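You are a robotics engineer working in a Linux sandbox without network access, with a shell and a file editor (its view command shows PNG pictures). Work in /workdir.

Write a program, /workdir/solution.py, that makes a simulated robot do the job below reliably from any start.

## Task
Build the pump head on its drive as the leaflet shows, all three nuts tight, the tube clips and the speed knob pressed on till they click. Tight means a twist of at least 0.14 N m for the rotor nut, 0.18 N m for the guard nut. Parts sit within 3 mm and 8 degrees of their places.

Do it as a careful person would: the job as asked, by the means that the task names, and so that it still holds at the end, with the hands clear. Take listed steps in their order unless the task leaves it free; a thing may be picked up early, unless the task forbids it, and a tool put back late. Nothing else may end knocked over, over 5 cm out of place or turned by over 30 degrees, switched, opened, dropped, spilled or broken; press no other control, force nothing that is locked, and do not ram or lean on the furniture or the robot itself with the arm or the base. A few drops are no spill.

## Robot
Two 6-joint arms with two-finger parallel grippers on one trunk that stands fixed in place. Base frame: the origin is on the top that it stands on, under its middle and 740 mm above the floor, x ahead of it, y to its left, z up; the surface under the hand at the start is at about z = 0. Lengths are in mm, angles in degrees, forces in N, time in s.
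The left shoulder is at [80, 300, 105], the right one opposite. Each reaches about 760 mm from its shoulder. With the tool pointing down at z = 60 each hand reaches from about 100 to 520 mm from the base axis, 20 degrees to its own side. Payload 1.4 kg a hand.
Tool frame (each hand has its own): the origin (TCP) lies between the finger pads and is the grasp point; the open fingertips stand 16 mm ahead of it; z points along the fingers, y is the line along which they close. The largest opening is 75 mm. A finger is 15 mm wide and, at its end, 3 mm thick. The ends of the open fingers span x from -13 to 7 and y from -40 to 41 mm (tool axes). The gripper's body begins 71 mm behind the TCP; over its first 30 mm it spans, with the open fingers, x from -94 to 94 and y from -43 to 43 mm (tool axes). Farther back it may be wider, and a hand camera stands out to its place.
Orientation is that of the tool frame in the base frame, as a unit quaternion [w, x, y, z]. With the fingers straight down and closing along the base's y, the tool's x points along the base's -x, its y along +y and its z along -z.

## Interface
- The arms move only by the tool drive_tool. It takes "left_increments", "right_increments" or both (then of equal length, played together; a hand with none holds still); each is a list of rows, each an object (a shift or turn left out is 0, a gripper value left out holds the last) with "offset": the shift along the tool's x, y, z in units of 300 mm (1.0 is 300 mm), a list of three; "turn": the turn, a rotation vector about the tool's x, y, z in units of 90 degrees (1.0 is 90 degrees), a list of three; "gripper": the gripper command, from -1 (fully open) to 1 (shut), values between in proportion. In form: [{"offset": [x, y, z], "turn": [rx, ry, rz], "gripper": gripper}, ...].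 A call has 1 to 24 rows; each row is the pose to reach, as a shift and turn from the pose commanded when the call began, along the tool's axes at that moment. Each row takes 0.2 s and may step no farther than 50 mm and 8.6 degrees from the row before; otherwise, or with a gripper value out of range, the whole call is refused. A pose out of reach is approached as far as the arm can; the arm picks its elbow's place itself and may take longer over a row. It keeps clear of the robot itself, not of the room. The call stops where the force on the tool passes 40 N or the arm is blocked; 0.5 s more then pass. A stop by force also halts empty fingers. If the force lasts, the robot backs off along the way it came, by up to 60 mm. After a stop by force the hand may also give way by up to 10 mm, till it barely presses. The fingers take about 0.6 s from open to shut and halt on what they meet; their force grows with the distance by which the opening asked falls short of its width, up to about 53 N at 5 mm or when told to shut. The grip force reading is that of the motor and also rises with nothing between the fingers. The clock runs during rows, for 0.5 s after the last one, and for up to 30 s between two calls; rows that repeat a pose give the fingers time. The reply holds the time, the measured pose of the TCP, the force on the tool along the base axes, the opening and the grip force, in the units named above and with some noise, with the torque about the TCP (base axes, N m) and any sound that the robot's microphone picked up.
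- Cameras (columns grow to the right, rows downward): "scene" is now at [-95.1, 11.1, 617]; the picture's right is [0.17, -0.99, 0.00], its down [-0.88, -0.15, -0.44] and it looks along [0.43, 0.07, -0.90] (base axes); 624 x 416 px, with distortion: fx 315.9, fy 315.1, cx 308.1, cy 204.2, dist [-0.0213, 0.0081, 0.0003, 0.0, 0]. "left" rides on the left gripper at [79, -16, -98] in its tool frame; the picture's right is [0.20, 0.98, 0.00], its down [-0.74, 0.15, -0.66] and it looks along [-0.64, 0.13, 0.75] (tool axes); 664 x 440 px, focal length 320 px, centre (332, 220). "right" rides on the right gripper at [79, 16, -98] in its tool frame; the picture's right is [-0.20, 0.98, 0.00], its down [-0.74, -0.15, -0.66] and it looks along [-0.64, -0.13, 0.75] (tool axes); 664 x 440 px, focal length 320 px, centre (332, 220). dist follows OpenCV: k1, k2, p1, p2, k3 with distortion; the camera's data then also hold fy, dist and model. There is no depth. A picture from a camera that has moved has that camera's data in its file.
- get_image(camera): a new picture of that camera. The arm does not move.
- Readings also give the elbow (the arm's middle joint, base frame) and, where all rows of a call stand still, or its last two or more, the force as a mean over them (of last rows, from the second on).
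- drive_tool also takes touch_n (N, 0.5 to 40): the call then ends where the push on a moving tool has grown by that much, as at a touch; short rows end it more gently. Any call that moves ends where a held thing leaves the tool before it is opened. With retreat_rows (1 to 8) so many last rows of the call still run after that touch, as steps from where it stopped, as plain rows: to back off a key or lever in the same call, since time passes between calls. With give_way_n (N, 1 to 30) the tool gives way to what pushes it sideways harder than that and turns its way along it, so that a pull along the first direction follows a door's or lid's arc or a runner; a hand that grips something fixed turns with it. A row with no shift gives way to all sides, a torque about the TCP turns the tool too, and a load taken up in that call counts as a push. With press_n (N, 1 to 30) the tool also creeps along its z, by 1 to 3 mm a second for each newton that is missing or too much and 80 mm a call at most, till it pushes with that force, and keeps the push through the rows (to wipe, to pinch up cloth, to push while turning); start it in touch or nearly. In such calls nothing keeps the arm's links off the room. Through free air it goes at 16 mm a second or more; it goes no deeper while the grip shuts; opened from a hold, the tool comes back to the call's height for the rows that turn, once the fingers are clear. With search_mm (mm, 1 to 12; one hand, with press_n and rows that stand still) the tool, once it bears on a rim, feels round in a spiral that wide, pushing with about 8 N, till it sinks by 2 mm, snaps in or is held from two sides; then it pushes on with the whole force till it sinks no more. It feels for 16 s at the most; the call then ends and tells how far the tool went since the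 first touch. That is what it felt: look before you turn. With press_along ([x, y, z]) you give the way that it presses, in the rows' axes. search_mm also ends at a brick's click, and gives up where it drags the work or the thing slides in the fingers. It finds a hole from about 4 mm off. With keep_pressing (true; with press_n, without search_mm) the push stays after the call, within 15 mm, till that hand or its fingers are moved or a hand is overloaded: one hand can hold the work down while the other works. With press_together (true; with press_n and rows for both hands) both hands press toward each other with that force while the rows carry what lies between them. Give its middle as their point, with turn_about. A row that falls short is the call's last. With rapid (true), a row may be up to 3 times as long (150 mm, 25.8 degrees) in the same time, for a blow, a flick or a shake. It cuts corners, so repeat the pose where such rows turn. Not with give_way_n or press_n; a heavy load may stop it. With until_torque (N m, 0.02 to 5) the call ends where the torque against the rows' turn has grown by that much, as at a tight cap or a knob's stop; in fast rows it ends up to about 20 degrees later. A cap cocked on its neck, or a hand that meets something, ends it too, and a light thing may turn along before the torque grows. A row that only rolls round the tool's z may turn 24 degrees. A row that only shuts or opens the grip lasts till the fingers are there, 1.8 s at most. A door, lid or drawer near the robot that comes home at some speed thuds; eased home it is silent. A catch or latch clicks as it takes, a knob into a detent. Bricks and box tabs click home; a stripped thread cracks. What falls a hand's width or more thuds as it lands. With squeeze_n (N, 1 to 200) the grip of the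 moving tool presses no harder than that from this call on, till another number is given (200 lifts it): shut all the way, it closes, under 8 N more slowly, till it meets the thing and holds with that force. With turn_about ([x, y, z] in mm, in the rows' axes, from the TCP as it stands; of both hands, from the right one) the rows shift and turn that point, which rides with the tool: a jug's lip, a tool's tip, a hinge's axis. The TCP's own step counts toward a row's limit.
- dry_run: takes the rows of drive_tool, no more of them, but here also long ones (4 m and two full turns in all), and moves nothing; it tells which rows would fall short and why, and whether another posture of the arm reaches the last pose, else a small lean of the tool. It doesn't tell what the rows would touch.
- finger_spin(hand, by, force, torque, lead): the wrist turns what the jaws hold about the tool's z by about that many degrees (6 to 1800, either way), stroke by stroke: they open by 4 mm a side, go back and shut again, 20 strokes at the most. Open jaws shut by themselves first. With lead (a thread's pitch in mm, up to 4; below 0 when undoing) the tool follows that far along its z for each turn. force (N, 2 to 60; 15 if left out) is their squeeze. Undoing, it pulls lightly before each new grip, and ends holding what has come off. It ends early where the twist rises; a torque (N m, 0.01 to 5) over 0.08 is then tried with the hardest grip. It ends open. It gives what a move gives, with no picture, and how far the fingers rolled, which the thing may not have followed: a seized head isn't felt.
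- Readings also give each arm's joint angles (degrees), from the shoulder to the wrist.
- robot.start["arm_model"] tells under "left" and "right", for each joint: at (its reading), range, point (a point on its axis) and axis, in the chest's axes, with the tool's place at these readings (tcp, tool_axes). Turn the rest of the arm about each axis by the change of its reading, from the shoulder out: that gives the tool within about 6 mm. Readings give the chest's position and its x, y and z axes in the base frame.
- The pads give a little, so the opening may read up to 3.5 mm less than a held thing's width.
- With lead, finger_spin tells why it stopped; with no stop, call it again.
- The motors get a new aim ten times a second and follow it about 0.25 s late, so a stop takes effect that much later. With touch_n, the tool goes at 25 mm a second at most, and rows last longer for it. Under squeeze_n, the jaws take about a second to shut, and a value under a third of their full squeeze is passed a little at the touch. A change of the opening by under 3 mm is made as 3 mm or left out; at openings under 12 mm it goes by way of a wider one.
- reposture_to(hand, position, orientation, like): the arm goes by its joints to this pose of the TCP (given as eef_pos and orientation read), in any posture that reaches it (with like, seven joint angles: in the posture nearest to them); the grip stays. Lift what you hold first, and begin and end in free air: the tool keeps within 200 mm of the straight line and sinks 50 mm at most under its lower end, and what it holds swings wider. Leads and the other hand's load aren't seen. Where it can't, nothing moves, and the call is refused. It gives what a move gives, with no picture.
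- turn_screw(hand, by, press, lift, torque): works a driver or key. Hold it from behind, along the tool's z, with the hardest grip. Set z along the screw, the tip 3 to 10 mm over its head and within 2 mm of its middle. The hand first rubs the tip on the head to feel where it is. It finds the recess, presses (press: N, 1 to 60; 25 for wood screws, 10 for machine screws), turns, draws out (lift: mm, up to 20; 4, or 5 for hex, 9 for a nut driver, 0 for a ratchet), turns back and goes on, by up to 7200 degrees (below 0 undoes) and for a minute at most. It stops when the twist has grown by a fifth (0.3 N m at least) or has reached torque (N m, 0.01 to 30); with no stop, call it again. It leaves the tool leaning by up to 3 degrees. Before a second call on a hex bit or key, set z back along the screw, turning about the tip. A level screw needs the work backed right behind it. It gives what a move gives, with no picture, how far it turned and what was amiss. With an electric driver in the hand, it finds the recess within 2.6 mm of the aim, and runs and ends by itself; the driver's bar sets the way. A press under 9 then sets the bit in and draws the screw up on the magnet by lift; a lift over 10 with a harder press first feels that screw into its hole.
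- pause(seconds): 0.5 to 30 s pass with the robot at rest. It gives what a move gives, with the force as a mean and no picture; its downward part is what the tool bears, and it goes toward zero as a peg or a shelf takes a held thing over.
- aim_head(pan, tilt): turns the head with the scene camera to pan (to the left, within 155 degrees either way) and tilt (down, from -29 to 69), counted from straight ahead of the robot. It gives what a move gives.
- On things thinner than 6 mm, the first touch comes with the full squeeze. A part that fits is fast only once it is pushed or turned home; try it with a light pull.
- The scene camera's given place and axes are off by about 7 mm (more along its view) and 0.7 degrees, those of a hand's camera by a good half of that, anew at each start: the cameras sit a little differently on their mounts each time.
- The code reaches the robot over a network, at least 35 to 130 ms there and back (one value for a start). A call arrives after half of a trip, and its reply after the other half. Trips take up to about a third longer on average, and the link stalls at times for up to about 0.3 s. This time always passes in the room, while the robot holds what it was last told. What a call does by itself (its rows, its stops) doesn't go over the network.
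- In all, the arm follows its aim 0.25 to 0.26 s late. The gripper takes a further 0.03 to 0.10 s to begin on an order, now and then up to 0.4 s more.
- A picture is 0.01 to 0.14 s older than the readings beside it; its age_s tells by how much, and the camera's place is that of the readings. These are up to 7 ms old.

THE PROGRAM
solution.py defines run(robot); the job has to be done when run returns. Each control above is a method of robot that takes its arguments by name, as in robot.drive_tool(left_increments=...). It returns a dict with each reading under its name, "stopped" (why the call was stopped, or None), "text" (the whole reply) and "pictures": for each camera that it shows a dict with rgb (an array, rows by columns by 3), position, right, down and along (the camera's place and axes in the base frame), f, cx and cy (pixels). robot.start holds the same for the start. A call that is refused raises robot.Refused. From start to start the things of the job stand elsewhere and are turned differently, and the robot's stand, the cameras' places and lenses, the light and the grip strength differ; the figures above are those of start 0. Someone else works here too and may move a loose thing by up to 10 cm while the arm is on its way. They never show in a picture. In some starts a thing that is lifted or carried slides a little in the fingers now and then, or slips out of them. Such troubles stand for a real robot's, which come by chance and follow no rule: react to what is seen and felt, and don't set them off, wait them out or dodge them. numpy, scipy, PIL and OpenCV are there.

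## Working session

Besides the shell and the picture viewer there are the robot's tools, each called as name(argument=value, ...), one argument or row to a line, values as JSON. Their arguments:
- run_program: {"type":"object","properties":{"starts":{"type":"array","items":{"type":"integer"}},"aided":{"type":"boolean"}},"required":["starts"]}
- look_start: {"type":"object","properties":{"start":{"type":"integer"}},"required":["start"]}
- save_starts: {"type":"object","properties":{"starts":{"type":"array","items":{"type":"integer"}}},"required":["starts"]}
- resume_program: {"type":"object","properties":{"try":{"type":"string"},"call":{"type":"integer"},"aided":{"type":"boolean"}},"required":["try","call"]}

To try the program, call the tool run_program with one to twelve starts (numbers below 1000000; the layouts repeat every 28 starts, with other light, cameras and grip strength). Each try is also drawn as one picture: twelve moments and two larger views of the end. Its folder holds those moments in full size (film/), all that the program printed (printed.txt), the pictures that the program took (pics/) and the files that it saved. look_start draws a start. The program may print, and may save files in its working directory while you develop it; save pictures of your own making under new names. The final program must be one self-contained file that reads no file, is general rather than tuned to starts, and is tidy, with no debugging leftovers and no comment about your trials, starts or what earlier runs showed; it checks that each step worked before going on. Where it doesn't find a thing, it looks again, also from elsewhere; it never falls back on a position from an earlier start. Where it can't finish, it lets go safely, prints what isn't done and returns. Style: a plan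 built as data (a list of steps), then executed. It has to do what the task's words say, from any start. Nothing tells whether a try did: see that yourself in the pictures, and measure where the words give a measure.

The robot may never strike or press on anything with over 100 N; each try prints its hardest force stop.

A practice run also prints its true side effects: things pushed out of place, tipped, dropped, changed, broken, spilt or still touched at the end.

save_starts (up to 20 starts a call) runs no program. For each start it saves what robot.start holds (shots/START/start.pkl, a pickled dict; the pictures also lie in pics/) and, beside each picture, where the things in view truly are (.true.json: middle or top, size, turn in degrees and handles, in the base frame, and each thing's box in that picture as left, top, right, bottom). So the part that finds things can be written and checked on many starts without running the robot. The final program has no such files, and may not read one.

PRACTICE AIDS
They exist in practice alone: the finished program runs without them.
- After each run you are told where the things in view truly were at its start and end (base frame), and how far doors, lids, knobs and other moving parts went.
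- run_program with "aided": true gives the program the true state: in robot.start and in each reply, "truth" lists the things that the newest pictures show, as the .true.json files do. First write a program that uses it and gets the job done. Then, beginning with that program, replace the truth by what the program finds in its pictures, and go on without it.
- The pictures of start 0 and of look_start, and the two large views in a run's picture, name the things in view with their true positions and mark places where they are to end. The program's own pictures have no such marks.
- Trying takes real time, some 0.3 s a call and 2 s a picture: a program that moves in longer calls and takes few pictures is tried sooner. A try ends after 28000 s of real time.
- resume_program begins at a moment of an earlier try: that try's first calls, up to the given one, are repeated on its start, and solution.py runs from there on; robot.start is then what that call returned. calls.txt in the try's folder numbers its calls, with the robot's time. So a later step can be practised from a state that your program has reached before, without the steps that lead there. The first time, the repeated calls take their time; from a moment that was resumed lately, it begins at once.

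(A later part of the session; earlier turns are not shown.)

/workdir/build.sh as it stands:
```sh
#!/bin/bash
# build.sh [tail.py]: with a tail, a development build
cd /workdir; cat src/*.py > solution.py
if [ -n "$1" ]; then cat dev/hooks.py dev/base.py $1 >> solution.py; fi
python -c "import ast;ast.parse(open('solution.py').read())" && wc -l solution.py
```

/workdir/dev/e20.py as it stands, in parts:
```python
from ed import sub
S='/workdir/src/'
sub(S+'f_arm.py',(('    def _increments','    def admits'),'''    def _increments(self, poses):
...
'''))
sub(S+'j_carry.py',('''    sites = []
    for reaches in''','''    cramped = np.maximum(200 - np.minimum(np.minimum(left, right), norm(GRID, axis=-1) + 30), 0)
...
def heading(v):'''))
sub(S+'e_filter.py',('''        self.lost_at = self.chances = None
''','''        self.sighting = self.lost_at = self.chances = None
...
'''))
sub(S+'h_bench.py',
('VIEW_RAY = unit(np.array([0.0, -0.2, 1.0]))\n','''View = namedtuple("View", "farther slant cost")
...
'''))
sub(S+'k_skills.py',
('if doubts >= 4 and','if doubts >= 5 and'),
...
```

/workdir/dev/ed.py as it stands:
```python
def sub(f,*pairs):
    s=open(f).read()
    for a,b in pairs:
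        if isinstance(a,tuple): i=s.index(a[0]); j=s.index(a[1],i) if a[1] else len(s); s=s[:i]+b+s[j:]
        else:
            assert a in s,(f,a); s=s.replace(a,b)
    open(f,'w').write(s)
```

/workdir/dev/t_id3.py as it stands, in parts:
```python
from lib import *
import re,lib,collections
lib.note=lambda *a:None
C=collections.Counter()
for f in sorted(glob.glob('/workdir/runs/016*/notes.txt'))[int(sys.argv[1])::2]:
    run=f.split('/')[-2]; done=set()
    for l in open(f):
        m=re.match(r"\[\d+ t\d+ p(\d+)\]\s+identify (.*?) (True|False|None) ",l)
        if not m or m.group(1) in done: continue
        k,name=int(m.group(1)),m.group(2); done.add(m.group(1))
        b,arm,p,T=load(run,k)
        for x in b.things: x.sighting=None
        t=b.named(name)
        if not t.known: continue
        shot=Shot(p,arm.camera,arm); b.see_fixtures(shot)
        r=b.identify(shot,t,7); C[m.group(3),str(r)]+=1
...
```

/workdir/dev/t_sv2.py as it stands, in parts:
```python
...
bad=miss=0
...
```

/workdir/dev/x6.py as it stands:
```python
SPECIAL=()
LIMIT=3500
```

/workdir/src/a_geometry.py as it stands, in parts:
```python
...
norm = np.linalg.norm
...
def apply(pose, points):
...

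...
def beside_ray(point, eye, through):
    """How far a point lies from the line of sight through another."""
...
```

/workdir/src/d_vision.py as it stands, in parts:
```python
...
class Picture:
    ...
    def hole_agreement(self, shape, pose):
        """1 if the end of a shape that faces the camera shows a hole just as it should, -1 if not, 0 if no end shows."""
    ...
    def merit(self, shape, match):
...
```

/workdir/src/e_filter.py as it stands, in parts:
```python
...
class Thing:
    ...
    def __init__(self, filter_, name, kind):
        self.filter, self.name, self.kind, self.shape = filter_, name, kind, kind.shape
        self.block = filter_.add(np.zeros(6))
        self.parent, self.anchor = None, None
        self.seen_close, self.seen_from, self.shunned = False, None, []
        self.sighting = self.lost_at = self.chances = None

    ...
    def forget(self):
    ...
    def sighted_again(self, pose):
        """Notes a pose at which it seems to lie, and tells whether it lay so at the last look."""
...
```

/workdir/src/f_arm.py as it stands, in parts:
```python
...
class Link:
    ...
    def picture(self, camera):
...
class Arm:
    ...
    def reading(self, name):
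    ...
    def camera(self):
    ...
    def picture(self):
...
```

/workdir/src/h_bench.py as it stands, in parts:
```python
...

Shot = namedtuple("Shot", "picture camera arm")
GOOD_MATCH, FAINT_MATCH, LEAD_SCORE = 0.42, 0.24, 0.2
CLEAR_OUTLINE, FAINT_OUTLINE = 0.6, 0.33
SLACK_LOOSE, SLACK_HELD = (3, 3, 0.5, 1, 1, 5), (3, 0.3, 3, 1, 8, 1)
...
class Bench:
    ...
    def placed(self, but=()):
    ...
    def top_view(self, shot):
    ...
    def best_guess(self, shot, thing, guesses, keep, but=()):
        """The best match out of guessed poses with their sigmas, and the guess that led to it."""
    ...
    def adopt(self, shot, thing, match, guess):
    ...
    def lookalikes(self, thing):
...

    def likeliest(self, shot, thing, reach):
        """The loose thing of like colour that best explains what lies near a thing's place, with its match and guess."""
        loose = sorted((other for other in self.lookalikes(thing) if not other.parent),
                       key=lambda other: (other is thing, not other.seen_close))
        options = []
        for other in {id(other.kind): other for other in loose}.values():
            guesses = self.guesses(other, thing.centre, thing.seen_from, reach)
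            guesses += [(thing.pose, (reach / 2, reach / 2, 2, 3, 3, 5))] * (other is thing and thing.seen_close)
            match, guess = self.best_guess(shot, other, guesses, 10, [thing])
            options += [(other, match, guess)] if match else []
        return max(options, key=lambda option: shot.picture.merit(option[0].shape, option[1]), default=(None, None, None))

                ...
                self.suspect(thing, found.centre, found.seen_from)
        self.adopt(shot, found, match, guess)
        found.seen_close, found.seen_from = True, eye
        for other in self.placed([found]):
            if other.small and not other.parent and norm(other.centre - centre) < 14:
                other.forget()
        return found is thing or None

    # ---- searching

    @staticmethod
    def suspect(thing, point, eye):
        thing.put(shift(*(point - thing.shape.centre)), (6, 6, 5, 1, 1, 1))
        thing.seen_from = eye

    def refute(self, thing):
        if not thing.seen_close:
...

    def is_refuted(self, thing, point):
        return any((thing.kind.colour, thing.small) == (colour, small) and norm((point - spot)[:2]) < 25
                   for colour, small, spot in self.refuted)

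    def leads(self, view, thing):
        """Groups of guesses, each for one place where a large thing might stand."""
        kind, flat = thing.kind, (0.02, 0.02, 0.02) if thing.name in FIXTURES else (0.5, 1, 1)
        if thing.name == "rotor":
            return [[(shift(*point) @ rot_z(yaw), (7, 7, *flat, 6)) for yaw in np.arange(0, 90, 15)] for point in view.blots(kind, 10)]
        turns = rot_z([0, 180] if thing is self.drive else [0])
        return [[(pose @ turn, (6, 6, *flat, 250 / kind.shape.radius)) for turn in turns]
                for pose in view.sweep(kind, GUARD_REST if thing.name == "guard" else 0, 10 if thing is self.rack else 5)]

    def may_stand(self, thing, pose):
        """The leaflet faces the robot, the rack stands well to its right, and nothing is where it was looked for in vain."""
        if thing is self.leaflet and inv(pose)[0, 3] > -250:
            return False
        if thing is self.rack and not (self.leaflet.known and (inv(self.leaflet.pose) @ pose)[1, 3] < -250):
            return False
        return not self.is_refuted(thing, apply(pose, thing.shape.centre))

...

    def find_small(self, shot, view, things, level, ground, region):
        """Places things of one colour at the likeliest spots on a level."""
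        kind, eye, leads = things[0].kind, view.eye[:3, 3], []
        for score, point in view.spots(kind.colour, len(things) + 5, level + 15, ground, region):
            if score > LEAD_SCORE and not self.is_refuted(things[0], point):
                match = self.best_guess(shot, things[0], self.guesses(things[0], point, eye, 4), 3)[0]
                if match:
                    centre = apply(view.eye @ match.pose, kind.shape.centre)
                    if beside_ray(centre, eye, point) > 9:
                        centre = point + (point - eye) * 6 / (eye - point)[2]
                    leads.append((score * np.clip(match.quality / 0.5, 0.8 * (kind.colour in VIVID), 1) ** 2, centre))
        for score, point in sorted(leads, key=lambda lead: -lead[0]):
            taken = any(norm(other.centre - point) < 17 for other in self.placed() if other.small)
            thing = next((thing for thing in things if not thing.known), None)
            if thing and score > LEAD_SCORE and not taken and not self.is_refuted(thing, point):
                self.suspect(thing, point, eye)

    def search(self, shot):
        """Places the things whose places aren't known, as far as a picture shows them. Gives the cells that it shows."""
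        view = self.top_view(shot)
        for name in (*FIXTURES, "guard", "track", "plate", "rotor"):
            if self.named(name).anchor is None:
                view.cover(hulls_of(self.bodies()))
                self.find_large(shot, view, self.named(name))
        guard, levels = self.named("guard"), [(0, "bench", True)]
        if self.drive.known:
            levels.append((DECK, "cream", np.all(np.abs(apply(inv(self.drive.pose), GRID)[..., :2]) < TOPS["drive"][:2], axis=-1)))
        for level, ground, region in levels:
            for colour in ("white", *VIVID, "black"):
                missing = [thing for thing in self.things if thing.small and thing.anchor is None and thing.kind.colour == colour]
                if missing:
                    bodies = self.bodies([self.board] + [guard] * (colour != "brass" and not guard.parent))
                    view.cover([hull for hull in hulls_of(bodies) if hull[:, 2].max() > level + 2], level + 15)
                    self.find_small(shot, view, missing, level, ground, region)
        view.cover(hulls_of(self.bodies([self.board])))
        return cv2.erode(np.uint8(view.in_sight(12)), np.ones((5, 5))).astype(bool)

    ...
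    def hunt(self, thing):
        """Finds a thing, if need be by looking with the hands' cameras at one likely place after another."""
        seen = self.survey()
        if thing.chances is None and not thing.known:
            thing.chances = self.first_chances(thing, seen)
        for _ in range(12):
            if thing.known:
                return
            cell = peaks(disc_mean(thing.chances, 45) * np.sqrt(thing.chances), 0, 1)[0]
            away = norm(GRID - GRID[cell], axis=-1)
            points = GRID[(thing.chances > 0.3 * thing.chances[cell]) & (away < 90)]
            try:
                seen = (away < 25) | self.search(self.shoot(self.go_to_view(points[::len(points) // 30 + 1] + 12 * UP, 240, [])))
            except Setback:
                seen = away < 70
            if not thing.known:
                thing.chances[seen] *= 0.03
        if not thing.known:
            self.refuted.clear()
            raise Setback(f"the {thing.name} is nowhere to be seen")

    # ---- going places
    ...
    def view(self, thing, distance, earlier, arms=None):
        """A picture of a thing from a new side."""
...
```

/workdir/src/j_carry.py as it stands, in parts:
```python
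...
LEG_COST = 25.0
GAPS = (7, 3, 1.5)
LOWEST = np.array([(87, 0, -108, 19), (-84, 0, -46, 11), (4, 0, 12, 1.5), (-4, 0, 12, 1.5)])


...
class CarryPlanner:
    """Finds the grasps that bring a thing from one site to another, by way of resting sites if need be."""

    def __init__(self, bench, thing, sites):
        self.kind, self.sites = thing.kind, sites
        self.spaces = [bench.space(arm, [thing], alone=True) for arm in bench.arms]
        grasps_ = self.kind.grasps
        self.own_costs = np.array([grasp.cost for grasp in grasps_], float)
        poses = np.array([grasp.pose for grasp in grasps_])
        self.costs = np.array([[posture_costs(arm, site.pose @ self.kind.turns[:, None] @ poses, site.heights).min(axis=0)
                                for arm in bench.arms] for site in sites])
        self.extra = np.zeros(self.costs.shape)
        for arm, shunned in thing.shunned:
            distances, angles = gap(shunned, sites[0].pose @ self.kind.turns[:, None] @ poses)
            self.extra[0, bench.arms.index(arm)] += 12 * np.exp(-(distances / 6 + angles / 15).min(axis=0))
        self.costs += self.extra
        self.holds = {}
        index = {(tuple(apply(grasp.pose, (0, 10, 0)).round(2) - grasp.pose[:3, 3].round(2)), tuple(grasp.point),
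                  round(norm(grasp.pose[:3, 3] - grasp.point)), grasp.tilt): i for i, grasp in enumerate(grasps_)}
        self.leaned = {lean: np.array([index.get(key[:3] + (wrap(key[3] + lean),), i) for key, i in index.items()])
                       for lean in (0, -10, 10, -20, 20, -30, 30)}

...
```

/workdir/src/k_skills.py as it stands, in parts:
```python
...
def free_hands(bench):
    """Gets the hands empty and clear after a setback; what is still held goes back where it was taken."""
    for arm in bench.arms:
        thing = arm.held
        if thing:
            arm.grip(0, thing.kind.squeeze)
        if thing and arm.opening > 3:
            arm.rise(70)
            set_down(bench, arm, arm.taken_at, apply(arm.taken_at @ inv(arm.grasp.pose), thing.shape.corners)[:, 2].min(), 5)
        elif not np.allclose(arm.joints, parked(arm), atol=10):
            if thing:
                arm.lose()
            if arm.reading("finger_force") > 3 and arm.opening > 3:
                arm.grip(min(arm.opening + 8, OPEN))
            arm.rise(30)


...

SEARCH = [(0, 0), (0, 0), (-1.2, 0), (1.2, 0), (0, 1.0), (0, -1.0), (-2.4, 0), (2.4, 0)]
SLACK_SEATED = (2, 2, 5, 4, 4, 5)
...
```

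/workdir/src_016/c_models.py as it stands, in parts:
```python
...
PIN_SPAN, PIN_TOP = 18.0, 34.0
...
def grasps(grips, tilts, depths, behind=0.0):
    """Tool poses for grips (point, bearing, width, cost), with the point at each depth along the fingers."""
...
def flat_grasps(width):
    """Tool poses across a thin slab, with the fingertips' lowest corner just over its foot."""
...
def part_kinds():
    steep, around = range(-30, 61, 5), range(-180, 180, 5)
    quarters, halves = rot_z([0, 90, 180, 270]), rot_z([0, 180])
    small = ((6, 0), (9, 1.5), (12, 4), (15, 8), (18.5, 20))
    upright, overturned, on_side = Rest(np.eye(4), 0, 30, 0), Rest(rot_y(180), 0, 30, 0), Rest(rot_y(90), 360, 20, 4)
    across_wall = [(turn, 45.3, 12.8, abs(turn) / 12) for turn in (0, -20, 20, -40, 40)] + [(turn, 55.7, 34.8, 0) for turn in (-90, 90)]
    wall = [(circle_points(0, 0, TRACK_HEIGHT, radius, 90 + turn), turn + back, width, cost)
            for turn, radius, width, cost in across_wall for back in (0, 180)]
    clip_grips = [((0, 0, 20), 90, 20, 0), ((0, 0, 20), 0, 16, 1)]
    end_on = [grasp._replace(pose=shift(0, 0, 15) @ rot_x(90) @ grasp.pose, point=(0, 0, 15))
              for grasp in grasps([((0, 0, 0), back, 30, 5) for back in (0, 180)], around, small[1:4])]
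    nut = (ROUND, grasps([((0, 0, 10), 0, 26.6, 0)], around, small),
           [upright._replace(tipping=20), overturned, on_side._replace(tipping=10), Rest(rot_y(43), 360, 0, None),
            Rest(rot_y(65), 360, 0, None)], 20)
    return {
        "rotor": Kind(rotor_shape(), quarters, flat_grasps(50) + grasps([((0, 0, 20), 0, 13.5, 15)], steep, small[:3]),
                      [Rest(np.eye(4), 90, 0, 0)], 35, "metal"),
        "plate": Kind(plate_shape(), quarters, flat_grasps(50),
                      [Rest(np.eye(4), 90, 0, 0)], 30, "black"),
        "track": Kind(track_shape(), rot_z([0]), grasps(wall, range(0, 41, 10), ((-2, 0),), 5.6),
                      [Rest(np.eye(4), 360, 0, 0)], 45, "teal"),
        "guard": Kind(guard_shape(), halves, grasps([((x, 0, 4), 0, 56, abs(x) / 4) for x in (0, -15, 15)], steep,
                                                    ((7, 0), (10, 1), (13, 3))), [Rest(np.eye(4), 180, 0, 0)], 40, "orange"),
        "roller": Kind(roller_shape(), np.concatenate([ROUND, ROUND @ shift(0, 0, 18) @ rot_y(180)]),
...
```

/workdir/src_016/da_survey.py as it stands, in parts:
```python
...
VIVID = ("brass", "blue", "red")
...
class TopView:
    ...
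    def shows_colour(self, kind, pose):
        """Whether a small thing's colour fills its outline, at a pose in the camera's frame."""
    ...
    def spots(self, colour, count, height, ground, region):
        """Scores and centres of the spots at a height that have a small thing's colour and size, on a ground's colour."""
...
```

```bash
cd /workdir && cat > dev/e21.py <<'EOF'
from ed import sub
S='/workdir/src/'
sub(S+'c_models.py',('''flat_grasps(50) + grasps([((0, 0, 20), 0, 13.5, 15)], steep, small[:3]),''','''flat_grasps(50) + grasps(on_pin, steep[::2], small[:1]),'''),
('''    clip_grips =''','''    on_pin = [((PIN_SPAN, PIN_SPAN, 28), bearing, 5, 15) for bearing in range(0, 360, 30)]
    clip_grips ='''))
sub(S+'j_carry.py',('''        self.extra = np.zeros''','''        self.costs[-1][:, [grasp.width < FIRM_WIDTH for grasp in grasps_]] = np.inf
        self.extra = np.zeros'''),
('GAPS = (7, 3, 1.5)\n','GAPS = (7, 3, 1.5)\nFIRM_WIDTH = 6.0\n'),
('''if need be."""

    def __init__(self, bench, thing, sites)''','''if need be.

    The last site is the seat, for which a grasp on a mere pin isn't firm enough.
    """

    def __init__(self, bench, thing, sites)'''))
sub(S+'e_filter.py',('''        self.seen_close, self.seen_from, self.shunned = False, None, []
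''','''        self.seen_close, self.seen_from, self.shunned, self.vain_hunts = False, None, [], 0
'''))
sub(S+'h_bench.py',
('GOOD_MATCH, FAINT_MATCH, LEAD_SCORE = 0.42, 0.24, 0.2\n','GOOD_MATCH, FAINT_MATCH = 0.42, 0.24\nLEAD_WORTH = 0.13\n'),
(('    def likeliest','    # ---- searching'),'''    def readings_of(self, shot, thing, reach):
        """What may lie near a thing's place: a match for each loose kind of like colour, the likeliest first."""
        loose = sorted((other for other in self.lookalikes(thing) if not other.parent),
                       key=lambda other: (other is thing, not other.seen_close))
        readings = []
        for other in {id(other.kind): other for other in loose}.values():
            guesses = self.guesses(other, thing.centre, thing.seen_from, reach)
            guesses += [(thing.pose, (reach / 2, reach / 2, 2, 3, 3, 5))] * (other is thing and thing.seen_close)
            match, guess = self.best_guess(shot, other, guesses, 10, [thing])
            if match:
                pose = shot.camera().pose @ match.pose
                readings.append(Reading(shot.picture.merit(other.shape, match) + 0.05 * (pose[2, 2] > 0.9), other, match, guess, pose))
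        return sorted(readings, key=lambda reading: -reading.merit)

    def verdict(self, shot, thing, readings):
        """Whether the likeliest reading is to be believed; None if another look has to tell."""
        _, found, match, _, pose = readings[0]
        if match.quality < GOOD_MATCH + 0.05:
            return False
        if match.share < 0.5 or shot.picture.hole_agreement(found.shape, match.pose) < (found.name == "knob"):
            return None
        if match.weakest < FAINT_OUTLINE:
            return False
        if not thing.small:
            return True
        if not self.top_view(shot).shows_colour(found.kind, match.pose):
            return False
        eye, centre = shot.camera().pose[:3, 3], apply(pose, found.shape.centre)
        others = [other for other in self.lookalikes(thing) if other.known and other is not thing]
        if any(other.parent and beside_ray(other.centre, eye, centre) < 9 for other in others):
            return None
        if found is not thing and found.seen_close:
            if any(other.seen_close and norm(other.centre - centre) < 20 for other in others):
                return False
            for other in others:
                other.seen_close = bool(other.parent)
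        rivalled = any(readings[0].merit - rival.merit < 0.05 for rival in readings[1:])
        return found.sighted_again(pose) or match.weakest > CLEAR_OUTLINE and not rivalled or None

    def identify(self, shot, thing, reach):
        """Finds from close by how a thing rests near where it is thought to be. None if that is still unclear.

        Where another thing of its colour turns out to lie there, the two change places.
        """
        readings = self.readings_of(shot, thing, reach)
        verdict = self.verdict(shot, thing, readings) if readings else None
        if not verdict:
            return verdict
        _, found, match, guess, _ = readings[0]
        if found is not thing:
            thing.forget()
            if found.known:
                self.suspect(thing, found.centre, found.seen_from)
        self.adopt(shot, found, match, guess)
        found.seen_close, found.seen_from = True, shot.camera().pose[:3, 3]
        for other in self.placed([found]):
            if found.small and other.small and not other.parent and norm(other.centre - found.centre) < 14:
                other.forget()
        return found is thing or None

'''),
('''Shot = namedtuple("Shot", "picture camera arm")
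''','''Shot = namedtuple("Shot", "picture camera arm")
Reading = namedtuple("Reading", "merit thing match guess pose")
'''),
(('    def is_refuted','    def leads'),'''    def refutations(self, thing, point):
        return sum((thing.kind.colour, thing.small) == (colour, small) and norm((point - spot)[:2]) < 25
                   for colour, small, spot in self.refuted)

'''),
('return not self.is_refuted(thing, apply(pose, thing.shape.centre))','return not self.refutations(thing, apply(pose, thing.shape.centre))'),
(('    def find_small','    def search'),'''    def find_small(self, shot, view, things, level, ground, region):
        """Places things of one colour at the likeliest spots on a level. Each vain hunt makes fainter leads count."""
        kind, eye, leads = things[0].kind, view.eye[:3, 3], []
        least = LEAD_WORTH / (1 + max(thing.vain_hunts for thing in things))
        for score, point in view.spots(kind.colour, len(things) + 6, level + 15, ground, region):
            match = self.best_guess(shot, things[0], self.guesses(things[0], point, eye, 4), 3)[0] if score > least / 2 else None
            if match:
                centre = apply(view.eye @ match.pose, kind.shape.centre)
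                if beside_ray(centre, eye, point) > 9:
                    centre = point + (point - eye) * 6 / (eye - point)[2]
                outlined = np.exp(6 * (max(match.weakest, 0.3 * (kind.colour in VIVID)) - 0.45)) * match.share ** 2
                leads.append((score * outlined * 0.25 ** self.refutations(things[0], centre), centre))
        for worth, point in sorted(leads, key=lambda lead: -lead[0]):
            taken = any(norm(other.centre - point) < 17 for other in self.placed() if other.small)
            thing = next((thing for thing in things if not thing.known), None)
            if thing and worth > least and not taken:
                self.suspect(thing, point, eye)

'''),
('''            self.refuted.clear()
''','''            self.refuted.clear()
            thing.vain_hunts += 1
'''))
sub(S+'k_skills.py',('if thing and arm.opening > 3:','if thing and arm.opening > 1.5:'),('> 3 and arm.opening > 3:','> 3 and arm.opening > 1.5:'),
('SEARCH = [(0, 0), (0, 0), (-1.2, 0), (1.2, 0), (0, 1.0), (0, -1.0), (-2.4, 0), (2.4, 0)]','SEARCH = [(0, 0), (-1.2, 0), (0, 0), (1.2, 0), (-0.6, 1.0), (-0.6, -1.0), (-2.4, 0), (2.4, 0)]'))
EOF
cd dev && python e21.py && sed -i 's/x.sighting=None/x.sighting=None; x.vain_hunts=0/; s/016\*/018*/' t_id3.py && python t_all.py 21 23 && (python t_id3.py 0 > /tmp/a0.txt 2>&1 & python t_id3.py 1 > /tmp/a1.txt 2>&1; wait); cat /tmp/a0.txt /tmp/a1.txt;  (python t_sv2.py 0 > /tmp/a0.txt 2>&1 & python t_sv2.py 1 > /tmp/a1.txt 2>&1; wait); cat /tmp/a0.txt /tmp/a1.txt | cut -c1-100 | awk 'NF>2'
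```

```text
21 68 32 31 84 40 ? 28 53 [blue clip 130 [612, -179, 8] (0, (20, (0, 0, 20), -45, 8))] 92 29 28 38 55 t44
23 28 29 28 29 ? 28 28 30 79 82 27 29 28 27 t68
168 60 roller 4 True -> False; 168 84 plate True -> False; 205 126 blue clip True -> None; 210 47 roller 4 None -> False; 
Counter({('True', 'True'): 96, ('False', 'False'): 41, ('None', 'None'): 10, ('True', 'False'): 2, ('True', 'None'): 1, ('None', 'False'): 1})
171 136 guard nut 1 False -> None; 171 137 guard nut 1 False -> None; 171 138 guard nut 1 False -> None; 171 155 guard nut 1 False -> None; 171 169 guard nut 1 False -> None; 171 182 guard nut 1 False -> None; 171 187 guard nut 1 None -> False; 171 192 guard nut 1 True -> False; 171 244 knob None -> False; 171 254 knob False -> None; 216 51 roller 4 True -> None; 216 108 blue clip True -> None; 222 121 red clip True -> None; 
Counter({('True', 'True'): 73, ('False', 'False'): 58, ('None', 'None'): 9, ('False', 'None'): 7, ('True', 'None'): 3, ('None', 'False'): 2, ('True', 'False'): 1})
140 0 roller4:-
145 5 roller4:- rotornut:-
148 8 ROLLER4:513,-241y0 PLATE:269,364y-2 KNOB:304,-118y0
150 10 REDCLIP:179,-187y0
168 0 roller4:-
176 8 knob:-
180 12 ROLLER3:260,-410y0 ROLLER4:439,-386y0 ROTORNUT:369,-380y0
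185 17 REDCLIP:133,-154y0 GUARDNUT2:375,-256y0
187 19 roller4:-
bad 9 miss 6
143 3 REDCLIP:458,-252y0 knob:-
149 9 KNOB:476,-154y0
153 13 DRIVE:333,-50y-0 ROLLER2:170,-74y0 ROLLER3:175,-257y0 ROLLER4:380,-196y0 ROTORNUT:163,-18y0 B
171 3 knob:-
175 7 blueclip:-
181 13 REDCLIP:569,-317y0 KNOB:382,-187y0
189 21 blueclip:-
bad 13 miss 6
```

```bash
cd /workdir && ./build.sh dev/x6.py && rm -rf runs/00* runs/01[0-4]*
```

```text
2797 solution.py
```

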